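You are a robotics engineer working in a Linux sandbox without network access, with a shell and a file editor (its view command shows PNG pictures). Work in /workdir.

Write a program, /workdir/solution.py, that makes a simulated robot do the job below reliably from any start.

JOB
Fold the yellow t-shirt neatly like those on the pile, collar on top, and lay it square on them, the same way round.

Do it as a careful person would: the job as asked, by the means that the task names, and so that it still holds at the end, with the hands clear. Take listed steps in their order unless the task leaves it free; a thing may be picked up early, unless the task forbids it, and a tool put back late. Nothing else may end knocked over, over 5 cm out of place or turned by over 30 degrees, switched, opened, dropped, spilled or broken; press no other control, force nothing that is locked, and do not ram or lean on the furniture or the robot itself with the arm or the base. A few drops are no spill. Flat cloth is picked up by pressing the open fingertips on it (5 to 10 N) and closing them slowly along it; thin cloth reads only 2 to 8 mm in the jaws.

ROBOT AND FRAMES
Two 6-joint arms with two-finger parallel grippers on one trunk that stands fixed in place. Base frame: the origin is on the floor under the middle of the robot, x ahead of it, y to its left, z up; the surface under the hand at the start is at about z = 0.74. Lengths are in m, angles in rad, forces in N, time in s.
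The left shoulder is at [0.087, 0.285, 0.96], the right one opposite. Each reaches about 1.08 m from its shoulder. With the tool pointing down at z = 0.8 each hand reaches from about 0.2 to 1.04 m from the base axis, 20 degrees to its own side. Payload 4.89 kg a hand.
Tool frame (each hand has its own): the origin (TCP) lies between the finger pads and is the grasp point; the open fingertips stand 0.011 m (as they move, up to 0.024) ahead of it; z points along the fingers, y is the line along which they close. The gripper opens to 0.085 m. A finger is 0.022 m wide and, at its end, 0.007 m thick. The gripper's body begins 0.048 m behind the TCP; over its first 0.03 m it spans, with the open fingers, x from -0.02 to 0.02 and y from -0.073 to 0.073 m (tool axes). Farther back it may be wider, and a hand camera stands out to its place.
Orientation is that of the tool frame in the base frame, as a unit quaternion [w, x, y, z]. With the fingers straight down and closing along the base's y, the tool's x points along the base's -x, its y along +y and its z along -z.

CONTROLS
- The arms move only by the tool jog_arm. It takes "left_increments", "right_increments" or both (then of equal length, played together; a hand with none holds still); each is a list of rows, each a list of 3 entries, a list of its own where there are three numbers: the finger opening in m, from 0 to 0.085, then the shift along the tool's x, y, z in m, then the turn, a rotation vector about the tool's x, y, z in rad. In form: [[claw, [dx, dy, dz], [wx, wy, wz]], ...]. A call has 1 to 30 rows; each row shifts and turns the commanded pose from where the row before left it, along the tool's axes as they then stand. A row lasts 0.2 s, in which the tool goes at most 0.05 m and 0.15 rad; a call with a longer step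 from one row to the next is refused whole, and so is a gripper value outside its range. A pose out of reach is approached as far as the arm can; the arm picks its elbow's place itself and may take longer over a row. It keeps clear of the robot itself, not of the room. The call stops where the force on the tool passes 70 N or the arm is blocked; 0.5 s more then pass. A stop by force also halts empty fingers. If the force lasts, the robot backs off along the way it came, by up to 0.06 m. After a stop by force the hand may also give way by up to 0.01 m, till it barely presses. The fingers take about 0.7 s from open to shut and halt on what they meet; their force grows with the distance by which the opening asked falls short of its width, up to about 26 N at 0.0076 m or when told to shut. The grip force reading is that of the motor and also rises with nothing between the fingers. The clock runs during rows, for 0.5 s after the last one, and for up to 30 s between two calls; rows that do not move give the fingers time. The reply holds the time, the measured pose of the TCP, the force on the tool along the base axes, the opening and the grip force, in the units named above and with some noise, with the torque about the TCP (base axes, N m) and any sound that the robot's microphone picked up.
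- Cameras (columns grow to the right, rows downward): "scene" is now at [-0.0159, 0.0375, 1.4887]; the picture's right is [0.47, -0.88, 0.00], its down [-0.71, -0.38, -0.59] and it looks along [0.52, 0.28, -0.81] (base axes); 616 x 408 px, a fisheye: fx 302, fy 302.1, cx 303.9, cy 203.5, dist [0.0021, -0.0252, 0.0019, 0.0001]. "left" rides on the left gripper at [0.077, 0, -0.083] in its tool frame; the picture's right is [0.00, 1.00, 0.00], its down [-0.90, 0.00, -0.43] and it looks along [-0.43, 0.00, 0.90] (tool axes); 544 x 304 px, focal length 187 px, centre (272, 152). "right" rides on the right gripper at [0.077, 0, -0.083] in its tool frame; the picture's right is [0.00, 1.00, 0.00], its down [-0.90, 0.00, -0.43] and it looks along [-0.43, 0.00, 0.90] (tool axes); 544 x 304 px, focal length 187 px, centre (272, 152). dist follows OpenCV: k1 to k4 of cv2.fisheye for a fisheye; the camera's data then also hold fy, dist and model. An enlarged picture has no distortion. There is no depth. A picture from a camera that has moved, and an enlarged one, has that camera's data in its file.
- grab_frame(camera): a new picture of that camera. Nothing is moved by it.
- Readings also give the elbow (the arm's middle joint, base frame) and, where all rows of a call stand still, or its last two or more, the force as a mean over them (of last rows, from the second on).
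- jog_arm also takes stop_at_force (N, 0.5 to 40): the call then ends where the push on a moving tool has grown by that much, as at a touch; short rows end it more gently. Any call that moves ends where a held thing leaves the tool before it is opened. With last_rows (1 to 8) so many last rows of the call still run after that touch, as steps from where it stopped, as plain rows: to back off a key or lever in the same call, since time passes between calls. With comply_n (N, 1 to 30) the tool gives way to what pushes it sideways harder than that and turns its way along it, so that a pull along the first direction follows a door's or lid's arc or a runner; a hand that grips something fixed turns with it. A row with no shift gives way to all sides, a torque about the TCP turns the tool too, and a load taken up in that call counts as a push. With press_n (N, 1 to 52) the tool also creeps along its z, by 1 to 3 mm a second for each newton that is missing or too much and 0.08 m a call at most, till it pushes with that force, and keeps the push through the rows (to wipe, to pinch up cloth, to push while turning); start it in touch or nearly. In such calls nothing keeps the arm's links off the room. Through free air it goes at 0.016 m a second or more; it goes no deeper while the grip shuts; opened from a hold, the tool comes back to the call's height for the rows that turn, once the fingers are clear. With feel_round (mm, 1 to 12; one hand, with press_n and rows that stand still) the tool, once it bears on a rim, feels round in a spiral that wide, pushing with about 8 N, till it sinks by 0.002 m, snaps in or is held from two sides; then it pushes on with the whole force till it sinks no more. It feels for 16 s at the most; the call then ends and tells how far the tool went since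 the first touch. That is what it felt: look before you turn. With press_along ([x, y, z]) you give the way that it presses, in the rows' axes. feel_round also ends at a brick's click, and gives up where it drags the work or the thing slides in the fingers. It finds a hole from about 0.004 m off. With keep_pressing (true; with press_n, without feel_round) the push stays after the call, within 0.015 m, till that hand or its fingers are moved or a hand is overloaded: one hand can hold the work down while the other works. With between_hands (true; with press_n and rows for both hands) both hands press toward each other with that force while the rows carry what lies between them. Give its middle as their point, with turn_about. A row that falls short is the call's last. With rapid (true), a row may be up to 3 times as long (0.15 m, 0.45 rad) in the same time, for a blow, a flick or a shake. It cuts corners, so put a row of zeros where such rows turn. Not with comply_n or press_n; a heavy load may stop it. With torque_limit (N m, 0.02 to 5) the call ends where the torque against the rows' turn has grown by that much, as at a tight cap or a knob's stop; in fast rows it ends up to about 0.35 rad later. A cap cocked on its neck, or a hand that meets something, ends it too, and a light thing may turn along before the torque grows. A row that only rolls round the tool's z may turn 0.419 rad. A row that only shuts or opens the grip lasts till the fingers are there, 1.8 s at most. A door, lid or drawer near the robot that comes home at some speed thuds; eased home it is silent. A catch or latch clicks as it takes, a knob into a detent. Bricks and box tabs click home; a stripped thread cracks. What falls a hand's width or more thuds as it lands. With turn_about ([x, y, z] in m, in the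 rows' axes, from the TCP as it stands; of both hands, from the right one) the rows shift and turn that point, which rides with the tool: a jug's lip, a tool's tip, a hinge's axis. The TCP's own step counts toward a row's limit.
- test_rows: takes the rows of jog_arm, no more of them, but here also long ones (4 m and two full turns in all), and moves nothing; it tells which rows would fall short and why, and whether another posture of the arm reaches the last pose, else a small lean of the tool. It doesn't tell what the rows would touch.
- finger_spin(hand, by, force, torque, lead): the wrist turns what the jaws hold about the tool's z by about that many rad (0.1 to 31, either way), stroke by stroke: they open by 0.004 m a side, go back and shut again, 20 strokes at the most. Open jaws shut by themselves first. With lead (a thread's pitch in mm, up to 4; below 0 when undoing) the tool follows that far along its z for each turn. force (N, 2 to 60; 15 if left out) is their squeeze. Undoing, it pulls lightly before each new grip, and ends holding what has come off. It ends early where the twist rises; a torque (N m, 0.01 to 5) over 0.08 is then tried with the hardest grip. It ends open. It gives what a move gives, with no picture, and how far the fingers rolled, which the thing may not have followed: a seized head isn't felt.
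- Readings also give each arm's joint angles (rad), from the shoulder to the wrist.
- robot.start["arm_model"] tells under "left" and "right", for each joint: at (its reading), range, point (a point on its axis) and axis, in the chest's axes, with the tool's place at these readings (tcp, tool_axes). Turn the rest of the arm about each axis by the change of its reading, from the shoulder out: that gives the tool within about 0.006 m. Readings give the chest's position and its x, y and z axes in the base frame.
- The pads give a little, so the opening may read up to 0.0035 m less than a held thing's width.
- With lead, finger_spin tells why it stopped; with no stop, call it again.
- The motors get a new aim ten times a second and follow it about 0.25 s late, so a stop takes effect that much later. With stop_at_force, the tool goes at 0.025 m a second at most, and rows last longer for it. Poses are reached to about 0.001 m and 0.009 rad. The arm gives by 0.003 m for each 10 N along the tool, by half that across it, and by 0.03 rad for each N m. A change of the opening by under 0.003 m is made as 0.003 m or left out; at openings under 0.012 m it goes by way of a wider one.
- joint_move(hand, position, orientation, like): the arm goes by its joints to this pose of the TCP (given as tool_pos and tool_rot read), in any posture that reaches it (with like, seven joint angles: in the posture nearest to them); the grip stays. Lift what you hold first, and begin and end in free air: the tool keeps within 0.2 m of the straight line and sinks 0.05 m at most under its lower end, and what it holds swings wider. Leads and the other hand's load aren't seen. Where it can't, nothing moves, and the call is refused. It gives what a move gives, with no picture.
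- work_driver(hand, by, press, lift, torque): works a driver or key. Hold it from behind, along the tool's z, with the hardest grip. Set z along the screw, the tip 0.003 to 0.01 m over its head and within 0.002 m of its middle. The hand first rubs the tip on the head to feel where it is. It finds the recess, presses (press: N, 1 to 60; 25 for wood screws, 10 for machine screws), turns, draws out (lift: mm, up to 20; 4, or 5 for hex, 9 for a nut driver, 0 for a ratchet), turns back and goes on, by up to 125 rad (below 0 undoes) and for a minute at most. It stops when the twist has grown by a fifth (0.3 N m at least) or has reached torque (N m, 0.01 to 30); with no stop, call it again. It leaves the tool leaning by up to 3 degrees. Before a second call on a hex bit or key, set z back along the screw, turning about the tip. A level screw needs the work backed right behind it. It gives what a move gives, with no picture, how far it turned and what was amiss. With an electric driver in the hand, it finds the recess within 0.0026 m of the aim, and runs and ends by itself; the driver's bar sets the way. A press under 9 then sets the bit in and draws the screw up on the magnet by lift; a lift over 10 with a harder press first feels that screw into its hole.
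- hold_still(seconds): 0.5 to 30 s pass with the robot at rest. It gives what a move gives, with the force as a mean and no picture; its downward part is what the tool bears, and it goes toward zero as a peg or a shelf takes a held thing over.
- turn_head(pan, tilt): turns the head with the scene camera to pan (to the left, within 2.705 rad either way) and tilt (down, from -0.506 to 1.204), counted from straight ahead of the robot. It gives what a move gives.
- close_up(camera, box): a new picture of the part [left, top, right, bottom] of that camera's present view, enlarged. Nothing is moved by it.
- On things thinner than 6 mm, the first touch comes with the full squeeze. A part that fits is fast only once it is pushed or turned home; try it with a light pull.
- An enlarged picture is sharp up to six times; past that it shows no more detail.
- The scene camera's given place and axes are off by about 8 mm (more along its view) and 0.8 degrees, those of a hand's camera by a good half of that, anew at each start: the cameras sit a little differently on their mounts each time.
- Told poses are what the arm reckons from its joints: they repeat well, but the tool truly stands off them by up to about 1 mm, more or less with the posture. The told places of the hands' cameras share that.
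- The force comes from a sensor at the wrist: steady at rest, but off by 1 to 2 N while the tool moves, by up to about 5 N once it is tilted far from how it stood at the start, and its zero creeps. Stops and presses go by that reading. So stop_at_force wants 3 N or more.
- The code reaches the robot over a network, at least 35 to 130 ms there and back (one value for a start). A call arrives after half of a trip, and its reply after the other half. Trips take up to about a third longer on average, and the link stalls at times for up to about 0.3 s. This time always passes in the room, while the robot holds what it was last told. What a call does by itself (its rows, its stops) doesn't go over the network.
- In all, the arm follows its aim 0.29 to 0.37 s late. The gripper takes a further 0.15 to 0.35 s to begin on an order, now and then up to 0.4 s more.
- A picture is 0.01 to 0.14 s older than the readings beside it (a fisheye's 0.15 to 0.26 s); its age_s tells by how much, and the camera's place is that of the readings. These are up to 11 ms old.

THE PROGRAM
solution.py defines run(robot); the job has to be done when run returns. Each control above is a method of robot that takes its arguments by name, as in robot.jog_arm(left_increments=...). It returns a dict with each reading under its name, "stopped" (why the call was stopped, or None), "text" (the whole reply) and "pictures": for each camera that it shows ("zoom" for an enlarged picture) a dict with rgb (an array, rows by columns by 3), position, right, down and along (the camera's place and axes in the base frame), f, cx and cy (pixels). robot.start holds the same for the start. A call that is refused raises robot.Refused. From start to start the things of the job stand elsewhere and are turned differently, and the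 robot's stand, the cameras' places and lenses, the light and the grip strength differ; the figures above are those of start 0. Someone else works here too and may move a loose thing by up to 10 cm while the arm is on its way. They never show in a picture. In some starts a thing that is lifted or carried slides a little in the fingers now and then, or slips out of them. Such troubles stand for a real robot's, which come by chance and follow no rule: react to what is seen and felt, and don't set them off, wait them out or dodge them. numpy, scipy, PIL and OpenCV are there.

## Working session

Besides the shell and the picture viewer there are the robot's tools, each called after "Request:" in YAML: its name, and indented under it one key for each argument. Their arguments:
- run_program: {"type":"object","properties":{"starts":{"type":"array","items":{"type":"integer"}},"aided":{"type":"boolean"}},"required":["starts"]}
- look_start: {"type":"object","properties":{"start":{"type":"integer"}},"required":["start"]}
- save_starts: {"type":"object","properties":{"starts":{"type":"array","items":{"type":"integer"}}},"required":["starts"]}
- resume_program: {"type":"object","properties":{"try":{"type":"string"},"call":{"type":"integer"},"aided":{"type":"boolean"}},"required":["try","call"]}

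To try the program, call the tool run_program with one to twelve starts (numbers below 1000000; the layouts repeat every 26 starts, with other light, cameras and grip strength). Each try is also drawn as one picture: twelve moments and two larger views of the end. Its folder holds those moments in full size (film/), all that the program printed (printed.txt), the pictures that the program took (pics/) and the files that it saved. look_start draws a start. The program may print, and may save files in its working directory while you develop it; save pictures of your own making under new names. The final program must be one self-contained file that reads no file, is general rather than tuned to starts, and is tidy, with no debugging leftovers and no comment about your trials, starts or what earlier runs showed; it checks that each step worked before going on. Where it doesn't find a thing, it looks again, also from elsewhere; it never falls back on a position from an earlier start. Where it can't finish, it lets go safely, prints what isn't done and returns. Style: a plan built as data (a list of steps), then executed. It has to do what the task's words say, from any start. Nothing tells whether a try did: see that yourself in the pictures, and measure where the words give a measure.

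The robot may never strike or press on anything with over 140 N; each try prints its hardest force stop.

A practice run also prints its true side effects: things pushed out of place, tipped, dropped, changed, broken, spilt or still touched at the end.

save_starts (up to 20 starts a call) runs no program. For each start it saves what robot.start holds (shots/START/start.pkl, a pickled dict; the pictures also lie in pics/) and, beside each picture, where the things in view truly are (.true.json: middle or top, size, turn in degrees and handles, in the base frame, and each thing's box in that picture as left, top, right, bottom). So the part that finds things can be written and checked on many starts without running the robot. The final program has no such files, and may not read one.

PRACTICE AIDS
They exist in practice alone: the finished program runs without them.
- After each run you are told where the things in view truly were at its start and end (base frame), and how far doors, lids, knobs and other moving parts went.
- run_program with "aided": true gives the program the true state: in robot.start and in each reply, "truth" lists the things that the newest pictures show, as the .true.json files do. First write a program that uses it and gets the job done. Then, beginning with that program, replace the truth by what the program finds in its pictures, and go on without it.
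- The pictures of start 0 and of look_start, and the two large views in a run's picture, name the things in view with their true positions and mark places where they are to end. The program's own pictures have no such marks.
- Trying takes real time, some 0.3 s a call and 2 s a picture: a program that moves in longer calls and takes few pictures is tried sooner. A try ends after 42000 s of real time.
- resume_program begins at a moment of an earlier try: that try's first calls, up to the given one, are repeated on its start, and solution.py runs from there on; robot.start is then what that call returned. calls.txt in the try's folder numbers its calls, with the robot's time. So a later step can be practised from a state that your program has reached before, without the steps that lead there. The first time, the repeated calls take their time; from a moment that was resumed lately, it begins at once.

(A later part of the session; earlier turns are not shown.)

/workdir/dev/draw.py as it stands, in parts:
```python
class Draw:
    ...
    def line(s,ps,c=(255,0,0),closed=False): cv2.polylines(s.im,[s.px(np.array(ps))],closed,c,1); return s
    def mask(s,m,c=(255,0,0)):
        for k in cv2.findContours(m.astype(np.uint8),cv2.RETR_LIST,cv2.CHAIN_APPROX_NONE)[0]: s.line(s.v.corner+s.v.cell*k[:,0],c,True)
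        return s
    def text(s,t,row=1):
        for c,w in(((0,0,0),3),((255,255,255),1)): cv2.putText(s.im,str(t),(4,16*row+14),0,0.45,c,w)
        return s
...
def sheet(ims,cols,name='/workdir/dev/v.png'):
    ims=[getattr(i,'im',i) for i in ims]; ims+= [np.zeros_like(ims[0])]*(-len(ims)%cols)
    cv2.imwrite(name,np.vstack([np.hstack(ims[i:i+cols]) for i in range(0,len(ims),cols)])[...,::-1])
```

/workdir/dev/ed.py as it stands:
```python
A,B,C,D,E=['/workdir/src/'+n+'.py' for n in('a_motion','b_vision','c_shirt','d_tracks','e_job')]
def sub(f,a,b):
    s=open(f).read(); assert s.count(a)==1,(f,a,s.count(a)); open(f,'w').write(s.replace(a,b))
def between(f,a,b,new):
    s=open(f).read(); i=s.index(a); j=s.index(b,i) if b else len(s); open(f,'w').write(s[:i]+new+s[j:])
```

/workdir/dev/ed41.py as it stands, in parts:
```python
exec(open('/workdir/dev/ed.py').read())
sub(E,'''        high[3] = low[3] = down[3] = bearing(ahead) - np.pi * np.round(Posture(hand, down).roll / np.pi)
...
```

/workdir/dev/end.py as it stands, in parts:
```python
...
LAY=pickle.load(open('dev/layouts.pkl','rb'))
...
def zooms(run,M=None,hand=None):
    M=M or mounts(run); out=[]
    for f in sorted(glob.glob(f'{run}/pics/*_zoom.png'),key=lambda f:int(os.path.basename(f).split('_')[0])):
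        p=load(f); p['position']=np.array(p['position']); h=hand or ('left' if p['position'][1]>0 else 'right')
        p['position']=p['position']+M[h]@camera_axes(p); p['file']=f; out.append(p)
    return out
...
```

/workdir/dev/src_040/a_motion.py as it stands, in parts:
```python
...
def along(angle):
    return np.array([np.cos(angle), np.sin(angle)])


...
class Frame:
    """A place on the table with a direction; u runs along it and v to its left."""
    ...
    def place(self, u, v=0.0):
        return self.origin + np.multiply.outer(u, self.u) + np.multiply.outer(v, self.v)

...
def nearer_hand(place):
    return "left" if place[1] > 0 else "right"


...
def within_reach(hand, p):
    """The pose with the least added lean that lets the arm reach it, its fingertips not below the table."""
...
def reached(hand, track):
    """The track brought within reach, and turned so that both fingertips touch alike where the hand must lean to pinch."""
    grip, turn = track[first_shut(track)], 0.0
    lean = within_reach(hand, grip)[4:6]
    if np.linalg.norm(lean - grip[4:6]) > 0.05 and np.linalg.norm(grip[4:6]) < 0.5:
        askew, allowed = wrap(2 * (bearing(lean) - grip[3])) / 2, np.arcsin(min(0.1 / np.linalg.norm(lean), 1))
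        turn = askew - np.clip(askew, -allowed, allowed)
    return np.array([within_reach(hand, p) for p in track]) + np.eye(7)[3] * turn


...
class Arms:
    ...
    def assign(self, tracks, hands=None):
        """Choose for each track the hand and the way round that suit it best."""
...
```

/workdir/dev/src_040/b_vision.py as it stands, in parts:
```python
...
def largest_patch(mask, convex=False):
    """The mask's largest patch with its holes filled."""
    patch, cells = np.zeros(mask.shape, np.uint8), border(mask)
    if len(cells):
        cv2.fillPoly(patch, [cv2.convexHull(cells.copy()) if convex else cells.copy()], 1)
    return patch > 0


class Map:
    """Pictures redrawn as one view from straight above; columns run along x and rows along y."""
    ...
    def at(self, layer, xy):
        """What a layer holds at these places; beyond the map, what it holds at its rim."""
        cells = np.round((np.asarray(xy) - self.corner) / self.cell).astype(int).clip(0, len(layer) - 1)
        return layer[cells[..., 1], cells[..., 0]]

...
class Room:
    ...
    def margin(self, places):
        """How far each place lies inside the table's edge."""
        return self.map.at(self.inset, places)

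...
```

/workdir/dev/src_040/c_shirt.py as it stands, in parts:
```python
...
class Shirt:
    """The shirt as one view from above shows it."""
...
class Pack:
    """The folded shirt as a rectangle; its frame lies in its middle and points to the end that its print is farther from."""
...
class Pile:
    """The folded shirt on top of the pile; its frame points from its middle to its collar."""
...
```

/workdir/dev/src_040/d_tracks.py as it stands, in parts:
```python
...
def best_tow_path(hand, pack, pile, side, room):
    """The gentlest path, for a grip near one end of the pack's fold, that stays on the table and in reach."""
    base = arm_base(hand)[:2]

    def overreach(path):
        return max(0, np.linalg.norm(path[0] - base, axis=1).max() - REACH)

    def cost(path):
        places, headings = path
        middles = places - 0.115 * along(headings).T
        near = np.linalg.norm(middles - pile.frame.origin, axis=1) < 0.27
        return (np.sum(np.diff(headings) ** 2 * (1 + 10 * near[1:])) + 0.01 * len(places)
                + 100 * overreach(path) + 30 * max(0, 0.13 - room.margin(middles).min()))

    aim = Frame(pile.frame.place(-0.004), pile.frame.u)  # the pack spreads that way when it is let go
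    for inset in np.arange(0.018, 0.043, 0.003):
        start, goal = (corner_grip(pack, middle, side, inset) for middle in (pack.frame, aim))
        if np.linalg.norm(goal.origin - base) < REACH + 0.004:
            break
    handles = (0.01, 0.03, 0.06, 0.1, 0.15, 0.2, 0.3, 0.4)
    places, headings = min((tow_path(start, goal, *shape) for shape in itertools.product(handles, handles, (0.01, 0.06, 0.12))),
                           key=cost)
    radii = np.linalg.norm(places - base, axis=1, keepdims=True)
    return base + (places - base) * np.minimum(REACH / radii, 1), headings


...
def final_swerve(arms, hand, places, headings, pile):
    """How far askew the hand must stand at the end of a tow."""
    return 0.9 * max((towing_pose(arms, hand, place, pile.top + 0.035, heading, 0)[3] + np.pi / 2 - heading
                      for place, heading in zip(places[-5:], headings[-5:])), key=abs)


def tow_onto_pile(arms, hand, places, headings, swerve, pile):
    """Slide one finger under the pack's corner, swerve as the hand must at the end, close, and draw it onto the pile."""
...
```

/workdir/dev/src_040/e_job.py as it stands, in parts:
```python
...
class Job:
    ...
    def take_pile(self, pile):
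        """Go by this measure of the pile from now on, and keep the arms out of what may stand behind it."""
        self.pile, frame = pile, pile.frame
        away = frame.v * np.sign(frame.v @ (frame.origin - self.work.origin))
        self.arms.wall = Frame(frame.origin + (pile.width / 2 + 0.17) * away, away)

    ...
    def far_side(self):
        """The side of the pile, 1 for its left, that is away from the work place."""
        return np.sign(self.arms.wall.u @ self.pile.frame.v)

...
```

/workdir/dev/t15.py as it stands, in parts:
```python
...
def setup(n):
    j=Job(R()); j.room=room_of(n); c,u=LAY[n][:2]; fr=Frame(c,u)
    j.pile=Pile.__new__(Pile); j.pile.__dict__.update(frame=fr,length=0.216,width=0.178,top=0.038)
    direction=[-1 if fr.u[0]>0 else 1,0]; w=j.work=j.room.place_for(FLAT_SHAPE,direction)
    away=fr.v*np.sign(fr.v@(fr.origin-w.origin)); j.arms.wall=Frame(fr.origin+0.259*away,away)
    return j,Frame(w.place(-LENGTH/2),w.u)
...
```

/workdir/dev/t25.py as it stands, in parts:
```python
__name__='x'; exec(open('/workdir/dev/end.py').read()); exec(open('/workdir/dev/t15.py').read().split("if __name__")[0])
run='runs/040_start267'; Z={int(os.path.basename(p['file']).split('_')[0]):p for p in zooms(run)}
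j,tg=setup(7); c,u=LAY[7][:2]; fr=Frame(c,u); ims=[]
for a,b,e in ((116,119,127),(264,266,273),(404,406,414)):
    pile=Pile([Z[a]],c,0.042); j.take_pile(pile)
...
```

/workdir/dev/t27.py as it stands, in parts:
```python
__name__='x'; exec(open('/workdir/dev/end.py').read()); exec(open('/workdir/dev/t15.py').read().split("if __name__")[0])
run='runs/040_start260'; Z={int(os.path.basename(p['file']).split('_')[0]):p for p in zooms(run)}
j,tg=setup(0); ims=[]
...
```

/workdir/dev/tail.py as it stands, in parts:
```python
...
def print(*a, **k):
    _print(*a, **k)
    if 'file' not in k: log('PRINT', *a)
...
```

View /workdir/dev/v.png

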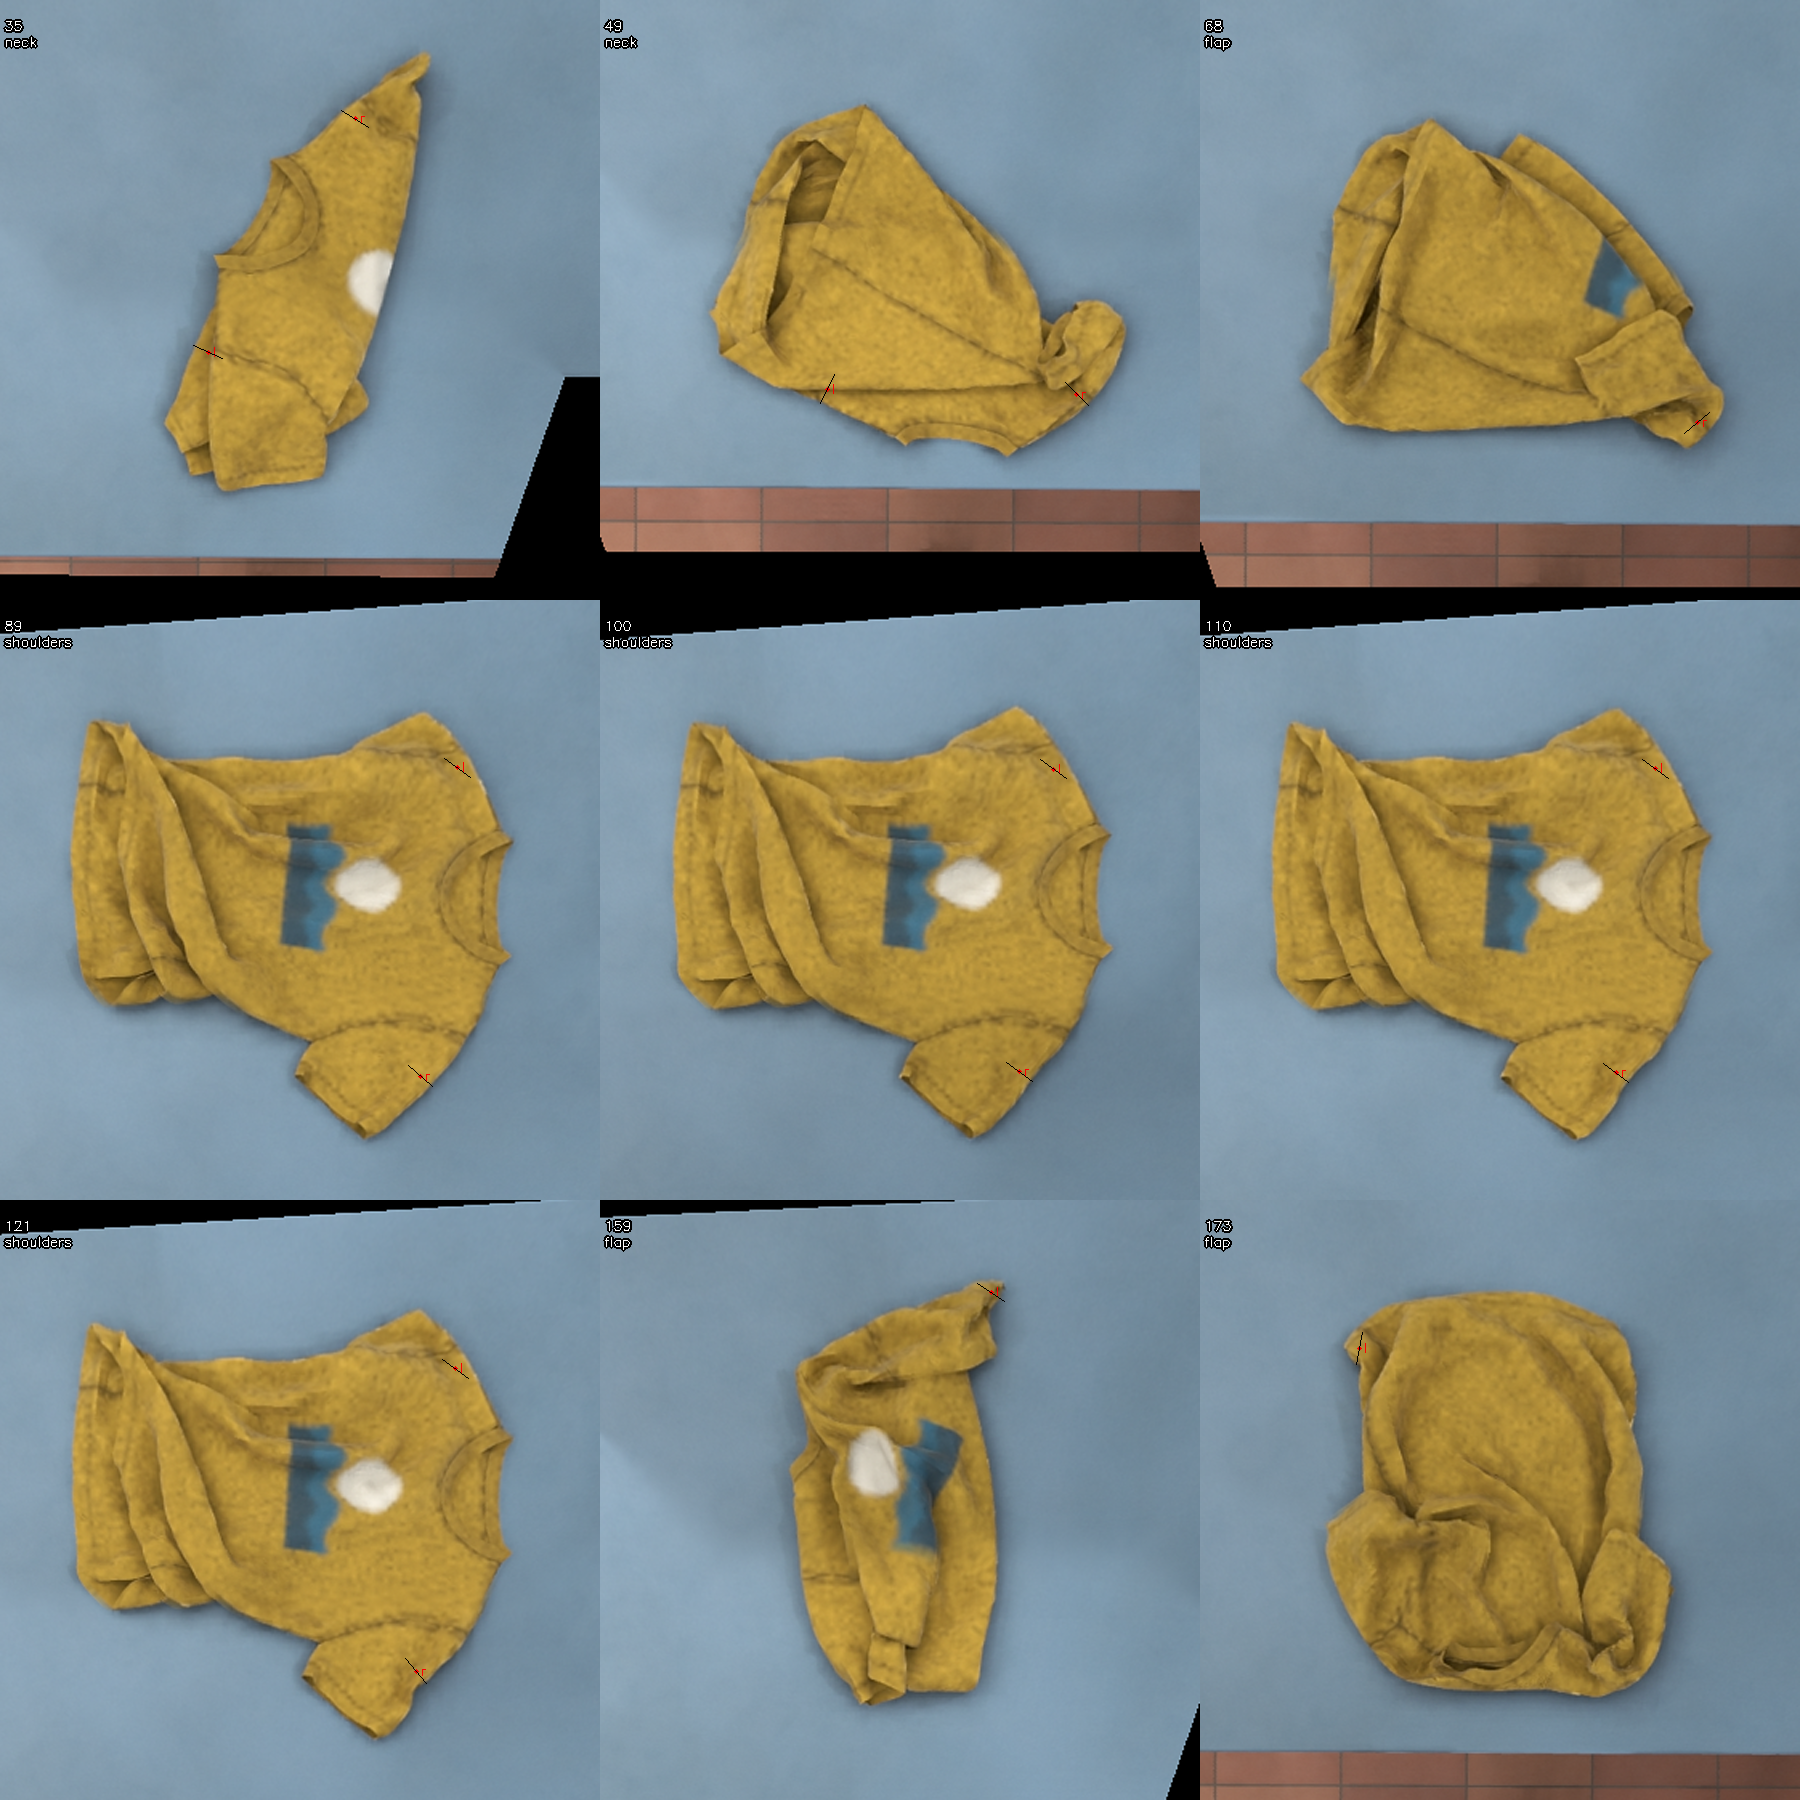

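```bash
cd /workdir; cat > dev/ed42.py <<'EOF'
exec(open('/workdir/dev/ed.py').read())
sub(A,"    return np.array([within_reach(hand, p) for p in track]) + np.eye(7)[3] * turn\n","    return np.array([within_reach(hand, p + np.eye(7)[3] * turn) for p in track])\n")
sub(D,'''        near = np.linalg.norm(middles - pile.frame.origin, axis=1) < 0.27
        return (np.sum(np.diff(headings) ** 2 * (1 + 10 * near[1:])) + 0.01 * len(places)
''','''        weights = np.interp(np.linalg.norm(middles - pile.frame.origin, axis=1), WX, WY)
        return (np.sum(np.diff(headings) ** 2 * weights[1:]) + 0.01 * len(places)
''')
EOF
python3 dev/ed42.py
cat > dev/t28.py <<'EOF'
__name__='x'; exec(open('/workdir/dev/end.py').read()); exec(open('/workdir/dev/t15.py').read().split("if __name__")[0])
ims=[]
for run in sorted(glob.glob('runs/040_*')):
    n=int(run.split('start')[1]); j,tg=setup(n%26); c,u=LAY[n%26][:2]; fr=Frame(c,u); Z=zooms(run)
    pile=Pile([Z[-4]],c,0.042); j.take_pile(pile); hand=nearer_hand(c)
    p=Z[-3]; v=Map([p],tg.place(0.105),0.3,0.016); j.pack=Pack(Shirt(v,largest_patch(v.yellow)))
    d=Draw(Map([Z[-4],Z[-3]],(c+j.pack.frame.origin)/2,0.62,0.02,0.003),460).text(n,0); ims.append(d); d.mask(j.room.map.at(j.room.table,d.v.xy),(255,255,255))
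    for col,(WX,WY) in zip([(255,0,0),(0,255,0),(0,0,0)],[([0.269,0.27],[11,1]),([0.1,0.15,0.27,0.3],[40,11,11,1]),([0.1,0.2,0.3],[80,11,1])]):
        P,H=best_tow_path(hand,j.pack,pile,j.far_side(),j.room); sw=final_swerve(j.arms,hand,P,H,pile); tr=tow_onto_pile(j.arms,hand,P,H,sw,pile)
        run_=np.r_[0,np.cumsum(np.linalg.norm(np.diff(P[::-1],axis=0),axis=1))]; s=-j.far_side(); d.line(P,col)
        S=[q[3]+np.pi/2-h for q,h in zip(tr[0][6:],H[1:])]
        print(n,len(P),'swerve %.2f (%.1f..%.1f)'%(sw,min(S),max(S)),np.round(s*np.degrees(np.interp([.05,.1,.2,.3,.4,run_[-1]],run_,H[::-1])-H[-1])),'max %.0f'%np.degrees(abs(H-H[-1]).max()),'fault %.3f'%j.arms.assign(tr,[hand])[1],'margin %.2f'%j.room.margin(P-0.115*along(H).T).min())
sheet(ims,4)
EOF
time python3 dev/t28.py
```

```text
260 30 swerve -0.09 (-0.3..-0.1) [ 3.  8. 19. 32. 46. -8.] max 68 fault 0.000 margin 0.21
260 35 swerve 0.00 (-1.0..0.0) [-0.  0.  7. 20. 38. -8.] max 87 fault 0.003 margin 0.20
260 35 swerve 0.00 (-1.0..0.0) [-0.  0.  7. 20. 38. -8.] max 87 fault 0.003 margin 0.20
261 34 swerve 0.00 (0.0..0.0) [ 4.  9. 19. 29. 38. -5.] max 57 fault 0.006 margin 0.19
261 37 swerve 0.00 (0.0..0.0) [-0.  0.  8. 21. 34. -5.] max 68 fault 0.006 margin 0.17
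261 37 swerve 0.00 (0.0..0.0) [-0.  0.  8. 21. 34. -5.] max 68 fault 0.006 margin 0.17
262 37 swerve -1.62 (-2.1..-1.6) [  4.   8.  19.  30.  40. -49.] max 64 fault 0.011 margin 0.19
262 37 swerve -1.62 (-2.1..-1.6) [  4.   8.  19.  30.  40. -49.] max 64 fault 0.011 margin 0.19
262 37 swerve -1.62 (-2.1..-1.6) [  4.   8.  19.  30.  40. -49.] max 64 fault 0.011 margin 0.19
263 37 swerve 0.00 (0.0..0.0) [ 0.  0.  9. 24. 40.  2.] max 80 fault 0.005 margin 0.20
263 37 swerve 0.00 (0.0..0.0) [ 0.  0.  9. 24. 40.  2.] max 80 fault 0.005 margin 0.20
263 37 swerve 0.00 (0.0..0.0) [ 0.  0.  9. 24. 40.  2.] max 80 fault 0.005 margin 0.20
264 37 swerve -0.09 (-0.1..-0.1) [ 5. 10. 22. 32. 40. -3.] max 62 fault 0.000 margin 0.21
264 39 swerve -0.09 (-0.1..-0.1) [-0.  0. 10. 23. 36. -3.] max 70 fault 0.000 margin 0.20
264 39 swerve -0.09 (-0.1..-0.1) [-0.  0. 10. 23. 36. -3.] max 70 fault 0.000 margin 0.20
265 39 swerve 0.00 (-0.1..0.0) [ 0.  0. 10. 25. 40.  1.] max 77 fault 0.003 margin 0.19
265 39 swerve 0.00 (-0.1..0.0) [ 0.  0. 10. 25. 40.  1.] max 77 fault 0.003 margin 0.19
265 40 swerve 0.00 (-0.1..0.0) [ 0.  0. 10. 25. 39.  1.] max 80 fault 0.003 margin 0.19
266 37 swerve 0.00 (0.0..0.0) [ 0.  0.  9. 22. 37. -2.] max 75 fault 0.001 margin 0.17
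266 37 swerve 0.00 (0.0..0.0) [ 0.  0.  9. 22. 37. -2.] max 75 fault 0.001 margin 0.17
266 37 swerve 0.00 (0.0..0.0) [ 0.  0.  9. 22. 37. -2.] max 75 fault 0.001 margin 0.17
267 23 swerve -0.54 (-1.0..-0.5) [10. 20. 32. 39. 42. -4.] max 43 fault 0.000 margin 0.19
267 35 swerve -0.54 (-2.0..-0.5) [-0.  0.  6. 18. 40. -5.] max 102 fault 0.009 margin 0.19
267 35 swerve -0.54 (-2.0..-0.5) [-0.  0.  6. 18. 40. -5.] max 102 fault 0.009 margin 0.19
268 37 swerve -1.53 (-2.1..-1.5) [  4.   9.  20.  31.  41. -46.] max 65 fault 0.015 margin 0.18
268 37 swerve -1.53 (-2.1..-1.5) [  4.   9.  20.  31.  41. -46.] max 65 fault 0.015 margin 0.18
268 37 swerve -1.53 (-2.1..-1.5) [  4.   9.  20.  31.  41. -46.] max 65 fault 0.015 margin 0.18
269 38 swerve 0.00 (-0.4..0.0) [ 0.  0. 10. 24. 40.  4.] max 79 fault 0.004 margin 0.19
269 38 swerve 0.00 (-0.4..0.0) [ 0.  0. 10. 24. 40.  4.] max 79 fault 0.004 margin 0.19
269 38 swerve 0.00 (-0.4..0.0) [ 0.  0. 10. 24. 40.  4.] max 79 fault 0.004 margin 0.19
272 41 swerve 0.00 (-0.7..0.0) [-0.  0. 11. 25. 40. -2.] max 75 fault 0.006 margin 0.19
272 41 swerve 0.00 (-0.7..0.0) [-0.  0. 11. 25. 40. -2.] max 75 fault 0.006 margin 0.19
272 41 swerve 0.00 (-0.7..0.0) [-0.  0. 11. 25. 40. -2.] max 75 fault 0.006 margin 0.19
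274 32 swerve 0.00 (0.0..0.0) [ 4.  8. 16. 24. 31.  7.] max 45 fault 0.000 margin 0.16
274 34 swerve 0.00 (0.0..0.0) [ 0.  0.  7. 18. 29.  7.] max 53 fault 0.000 margin 0.16
274 34 swerve 0.00 (0.0..0.0) [ 0.  0.  7. 18. 29.  7.] max 53 fault 0.000 margin 0.16
real	0m28.180s
user	0m28.220s
sys	0m0.385s
```

View /workdir/dev/v.png

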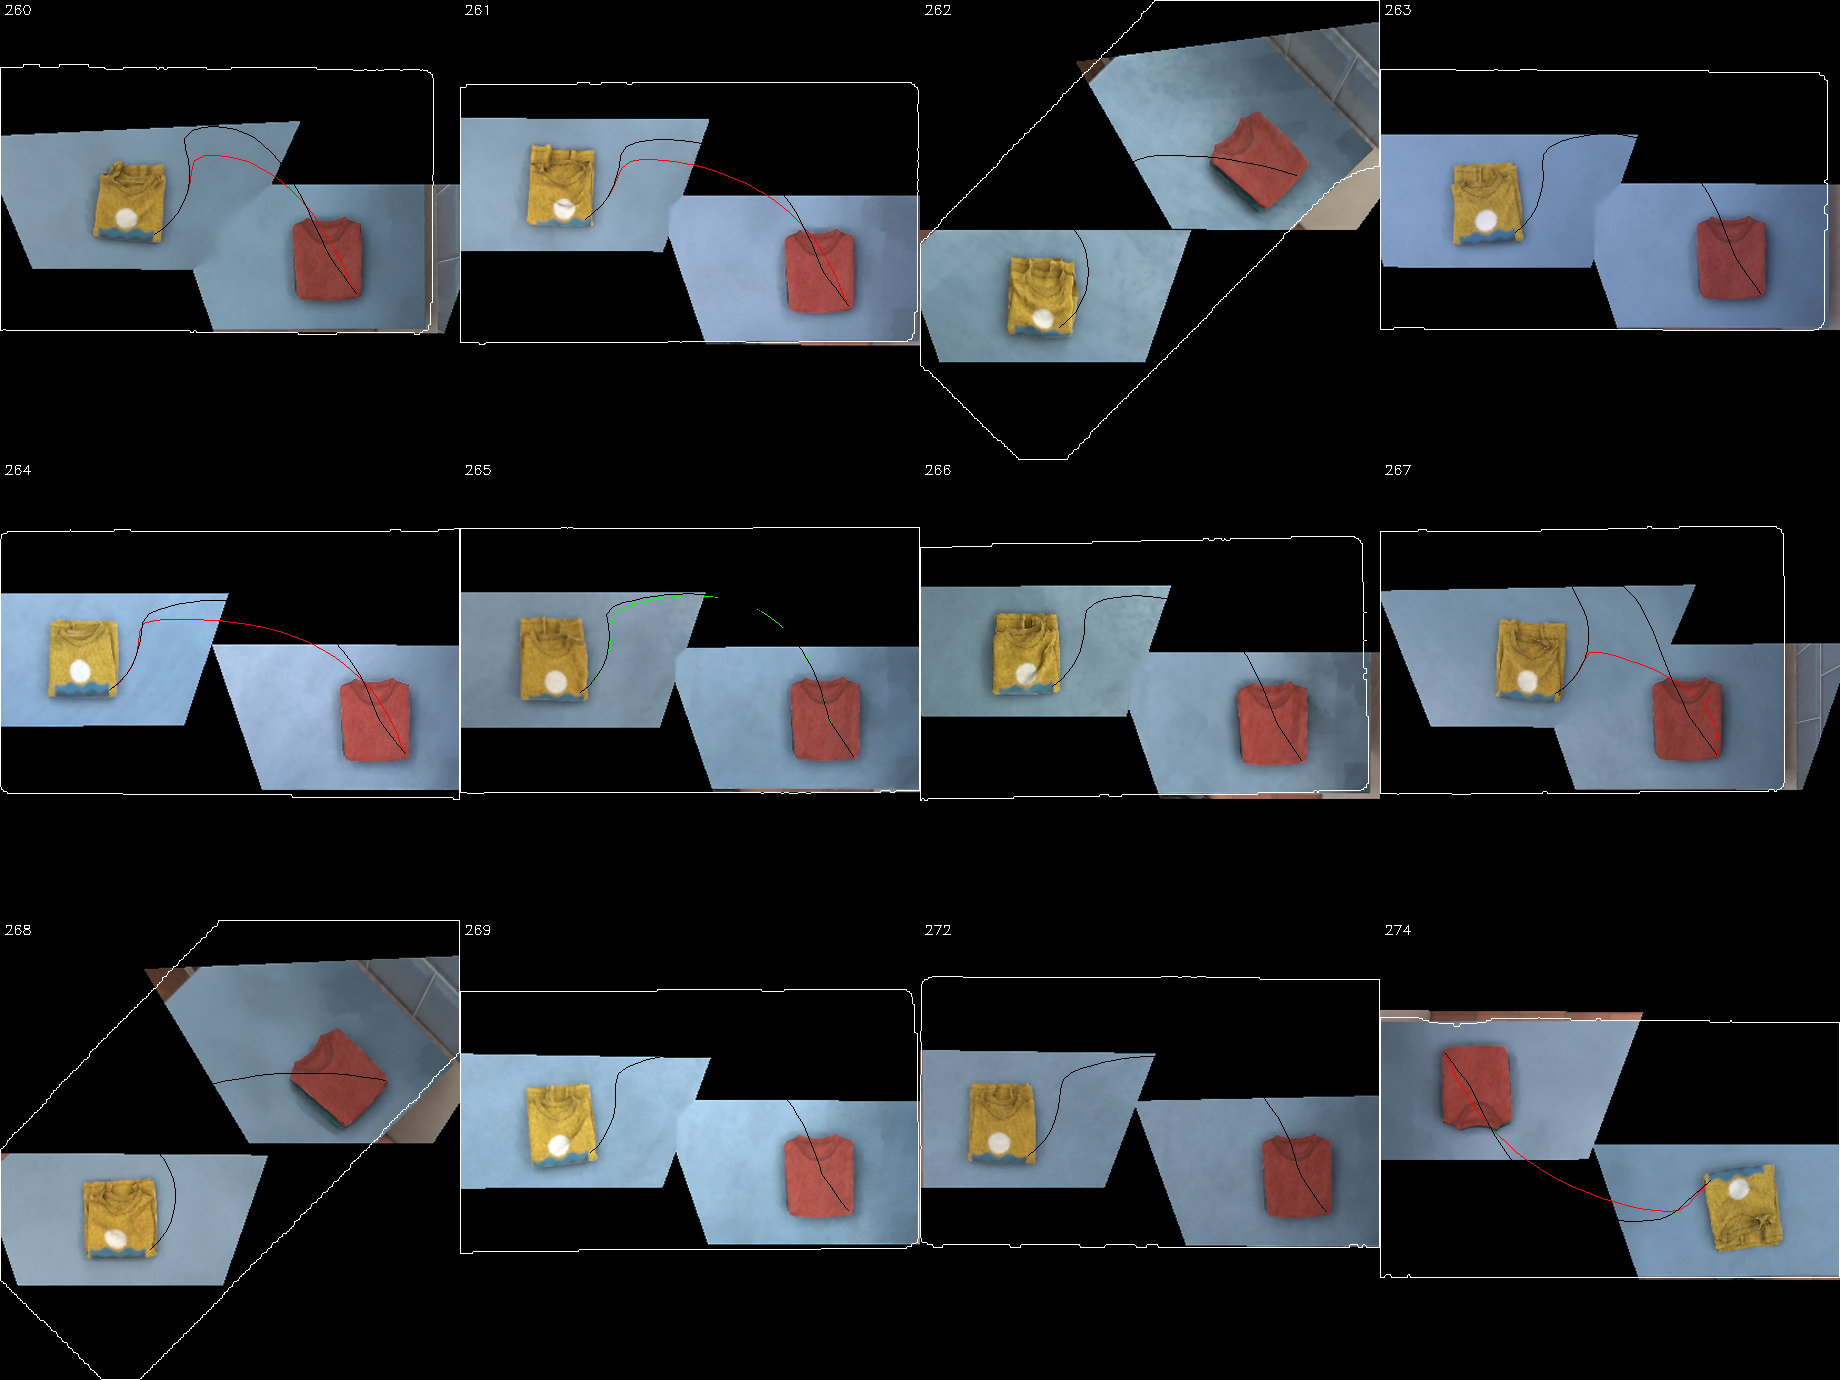

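```bash
cd /workdir; cat > dev/ed43.py <<'EOF'
exec(open('/workdir/dev/ed.py').read())
sub(D,'''        weights = np.interp(np.linalg.norm(middles - pile.frame.origin, axis=1), WX, WY)
        return (np.sum(np.diff(headings) ** 2 * weights[1:]) + 0.01 * len(places)
''','''        near = np.linalg.norm(middles - pile.frame.origin, axis=1) < 0.27
        return (np.sum(np.diff(headings) ** 2 * (1 + 10 * near[1:])) + 0.01 * len(places)
''')
sub(D,"(0.01, 0.06, 0.12)","(0.06, 0.12)")
EOF
python3 dev/ed43.py
sed -i 's/for a,b,e in ((116,119,127),(264,266,273),(404,406,414)):/for a,b,e in ((116,119,127),(264,266,273),(404,406,414)):/' dev/t25.py; python3 dev/t25.py
```

```text
[0.838 0.128] [ 0.996 -0.092] 0.21802685075133135 0.18322437422023724 [ 0.692 -0.313] [0.999 0.049]
-0.44999999999999923
[0.757 0.037] head -2.47 swerve -0.50 tilt 0.90 z 0.770
[0.776 0.014] head -2.31 swerve -0.50 tilt 0.90 z 0.770
[ 0.798 -0.005] head -2.15 swerve -0.50 tilt 0.90 z 0.770
[ 0.823 -0.02 ] head -1.99 swerve -0.50 tilt 0.90 z 0.770
[ 0.85  -0.031] head -1.82 swerve -0.50 tilt 0.90 z 0.770
[ 0.879 -0.037] head -1.66 swerve -0.50 tilt 0.90 z 0.770
[ 0.908 -0.039] head -1.50 swerve -0.50 tilt 0.90 z 0.770
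[ 0.937 -0.036] head -1.34 swerve -0.50 tilt 0.90 z 0.770
[ 0.965 -0.029] head -1.17 swerve -0.50 tilt 0.90 z 0.770
[ 0.993 -0.02 ] head -1.01 swerve -0.80 tilt 0.90 z 0.770
[ 1.021 -0.011] head -0.86 swerve -1.20 tilt 0.90 z 0.770
[ 1.047 -0.019] head -0.78 swerve -1.50 tilt 0.90 z 0.770
[ 1.06  -0.045] head -0.83 swerve -1.50 tilt 0.90 z 0.770
[ 1.063 -0.074] head -0.93 swerve -1.40 tilt 0.90 z 0.770
[ 1.057 -0.102] head -1.04 swerve -1.10 tilt 0.90 z 0.770
[ 1.045 -0.129] head -1.17 swerve -0.90 tilt 0.90 z 0.770
[ 1.028 -0.153] head -1.30 swerve -0.60 tilt 0.90 z 0.770
[ 1.007 -0.173] head -1.44 swerve -0.50 tilt 0.85 z 0.770
[ 0.984 -0.191] head -1.57 swerve -0.50 tilt 0.85 z 0.770
[ 0.959 -0.205] head -1.71 swerve -0.50 tilt 0.85 z 0.778
[ 0.932 -0.218] head -1.84 swerve -0.50 tilt 0.90 z 0.795
[ 0.905 -0.229] head -1.96 swerve -0.50 tilt 0.90 z 0.812
[ 0.878 -0.239] head -2.07 swerve -0.50 tilt 0.90 z 0.830
[ 0.85 -0.25] head -2.17 swerve -0.50 tilt 0.90 z 0.830
[ 0.823 -0.261] head -2.25 swerve -0.50 tilt 0.90 z 0.830
[ 0.797 -0.273] head -2.32 swerve -0.50 tilt 0.90 z 0.830
[ 0.77  -0.285] head -2.38 swerve -0.50 tilt 0.90 z 0.830
[ 0.744 -0.298] head -2.42 swerve -0.50 tilt 0.90 z 0.830
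[ 0.717 -0.311] head -2.46 swerve -0.50 tilt 0.90 z 0.830
[ 0.692 -0.325] head -2.49 swerve -0.50 tilt 0.90 z 0.830
[ 0.668 -0.342] head -2.49 swerve -0.50 tilt 0.90 z 0.830
[ 0.645 -0.36 ] head -2.49 swerve -0.50 tilt 0.90 z 0.827
[ 0.621 -0.377] head -2.49 swerve -0.50 tilt 0.90 z 0.815
[ 0.598 -0.395] head -2.49 swerve -0.50 tilt 0.85 z 0.803
  end [ 0.008 -0.022] -11.518891143254224 0.21354247804633925 0.1746924357997738
[0.826 0.116] [ 0.999 -0.051] 0.21428636438344995 0.1827192446280555 [ 0.693 -0.312] [1.   0.01]
  end [ 0.004 -0.024] -9.730974809189199 0.21181999805744173 0.18280614349012517
[0.852 0.111] [ 0.998 -0.07 ] 0.2104165657692631 0.18139276784670944 [ 0.692 -0.312] [1.    0.016]
  end [ 0.009 -0.011] -6.029299557173366 0.2120993227620306 0.18270438065417302
```

```bash
cd /workdir; cat > dev/t29.py <<'EOF'
__name__='x'; exec(open('/workdir/dev/end.py').read()); exec(open('/workdir/dev/t15.py').read().split("if __name__")[0])
src=open('/workdir/src/d_tracks.py').read()
for run in ['runs/040_start267','runs/040_start260','runs/040_start272','runs/040_start262','runs/040_start274','runs/040_start263']:
    n=int(run.split('start')[1]); j,tg=setup(n%26); c,u=LAY[n%26][:2]; fr=Frame(c,u); Z=zooms(run)
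    pile=Pile([Z[-4]],c,0.042); j.take_pile(pile); hand=nearer_hand(c)
    p=Z[-3]; v=Map([p],tg.place(0.105),0.3,0.016); j.pack=Pack(Shirt(v,largest_patch(v.yellow)))
    for st in ("(0.03,)","(0.045,)","(0.06,)","(0.09,)","(0.12,)"):
        exec(src.replace("(0.06, 0.12)",st))
        P,H=best_tow_path(hand,j.pack,pile,j.far_side(),j.room); sw=final_swerve(j.arms,hand,P,H,pile); tr=tow_onto_pile(j.arms,hand,P,H,sw,pile)
        run_=np.r_[0,np.cumsum(np.linalg.norm(np.diff(P[::-1],axis=0),axis=1))]; s=-j.far_side()
        S=[q[3]+np.pi/2-h for q,h in zip(tr[0][6:],H[1:])]
        print(n,st,len(P),'swerve %.2f (%.1f..%.1f)'%(sw,min(S),max(S)),np.round(s*np.degrees(np.interp([.05,.1,.2,.3,.4,run_[-1]],run_,H[::-1])-H[-1])),'max %.0f'%np.degrees(abs(H-H[-1]).max()),'fault %.3f'%j.arms.assign(tr,[hand])[1],'margin %.2f'%j.room.margin(P-0.115*along(H).T).min())
EOF
python3 dev/t29.py
```

```text
267 (0.03,) 31 swerve -0.54 (-1.0..-0.5) [ 1.  5. 14. 29. 49. -4.] max 88 fault 0.000 margin 0.19
267 (0.045,) 32 swerve -0.54 (-1.1..-0.5) [ 1.  4. 13. 27. 48. -4.] max 89 fault 0.000 margin 0.19
267 (0.06,) 33 swerve -0.54 (-1.4..-0.5) [ 0.  3. 11. 25. 46. -4.] max 94 fault 0.000 margin 0.19
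267 (0.09,) 33 swerve -0.54 (-1.5..-0.5) [-0.  1.  9. 23. 44. -5.] max 96 fault 0.000 margin 0.19
267 (0.12,) 34 swerve -0.54 (-1.5..-0.5) [-0.  0.  6. 21. 45. -5.] max 98 fault 0.000 margin 0.19
260 (0.03,) 31 swerve 0.00 (-0.4..0.0) [ 2.  6. 17. 30. 46. -8.] max 72 fault 0.003 margin 0.21
260 (0.045,) 32 swerve 0.00 (-0.5..0.0) [ 1.  5. 15. 29. 45. -8.] max 74 fault 0.003 margin 0.21
260 (0.06,) 32 swerve 0.00 (-0.6..0.0) [ 0.  3. 13. 27. 44. -8.] max 76 fault 0.003 margin 0.21
260 (0.09,) 34 swerve 0.00 (-0.8..0.0) [-0.  1. 10. 24. 42. -8.] max 82 fault 0.003 margin 0.21
260 (0.12,) 35 swerve 0.00 (-1.0..0.0) [-0.  0.  7. 20. 38. -8.] max 87 fault 0.003 margin 0.20
272 (0.03,) 39 swerve 0.00 (-0.4..0.0) [ 3.  9. 22. 34. 44. -2.] max 69 fault 0.006 margin 0.19
272 (0.045,) 39 swerve 0.00 (-0.4..0.0) [ 1.  7. 20. 33. 43. -2.] max 70 fault 0.006 margin 0.19
272 (0.06,) 39 swerve 0.00 (-0.5..0.0) [ 0.  5. 19. 32. 43. -2.] max 69 fault 0.006 margin 0.19
272 (0.09,) 40 swerve 0.00 (-0.6..0.0) [-0.  2. 15. 28. 41. -2.] max 74 fault 0.006 margin 0.19
272 (0.12,) 41 swerve 0.00 (-0.7..0.0) [-0.  0. 11. 25. 40. -2.] max 75 fault 0.006 margin 0.19
262 (0.03,) 37 swerve -1.53 (-2.1..-1.5) [  2.   6.  17.  28.  40. -49.] max 67 fault 0.014 margin 0.19
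262 (0.045,) 38 swerve -1.53 (-2.1..-1.5) [  1.   5.  15.  27.  40. -49.] max 69 fault 0.014 margin 0.19
262 (0.06,) 38 swerve -1.53 (-2.1..-1.5) [  0.   4.  14.  26.  39. -49.] max 72 fault 0.015 margin 0.19
262 (0.09,) 40 swerve -1.53 (-2.1..-1.5) [  0.   1.  11.  24.  38. -49.] max 76 fault 0.016 margin 0.19
262 (0.12,) 38 swerve -1.53 (-2.1..-1.5) [  0.   0.  13.  28.  42. -49.] max 67 fault 0.015 margin 0.19
274 (0.03,) 33 swerve 0.00 (0.0..0.0) [ 2.  6. 15. 23. 31.  7.] max 46 fault 0.000 margin 0.16
274 (0.045,) 33 swerve 0.00 (0.0..0.0) [ 1.  5. 14. 23. 31.  7.] max 47 fault 0.000 margin 0.16
274 (0.06,) 33 swerve 0.00 (0.0..0.0) [ 0.  4. 13. 22. 30.  7.] max 49 fault 0.000 margin 0.16
274 (0.09,) 33 swerve 0.00 (0.0..0.0) [-0.  1. 10. 21. 33.  7.] max 51 fault 0.000 margin 0.17
274 (0.12,) 34 swerve 0.00 (0.0..0.0) [ 0.  0.  7. 18. 29.  7.] max 53 fault 0.000 margin 0.16
263 (0.03,) 35 swerve 0.00 (0.0..0.0) [ 2.  8. 20. 32. 44.  2.] max 72 fault 0.005 margin 0.20
263 (0.045,) 34 swerve 0.00 (0.0..0.0) [ 1.  6. 18. 32. 45.  2.] max 71 fault 0.005 margin 0.20
263 (0.06,) 35 swerve 0.00 (0.0..0.0) [ 0.  4. 17. 30. 44.  2.] max 73 fault 0.005 margin 0.20
263 (0.09,) 36 swerve 0.00 (0.0..0.0) [-0.  1. 13. 27. 42.  2.] max 76 fault 0.005 margin 0.20
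263 (0.12,) 37 swerve 0.00 (0.0..0.0) [ 0.  0.  9. 24. 40.  2.] max 80 fault 0.005 margin 0.20
```

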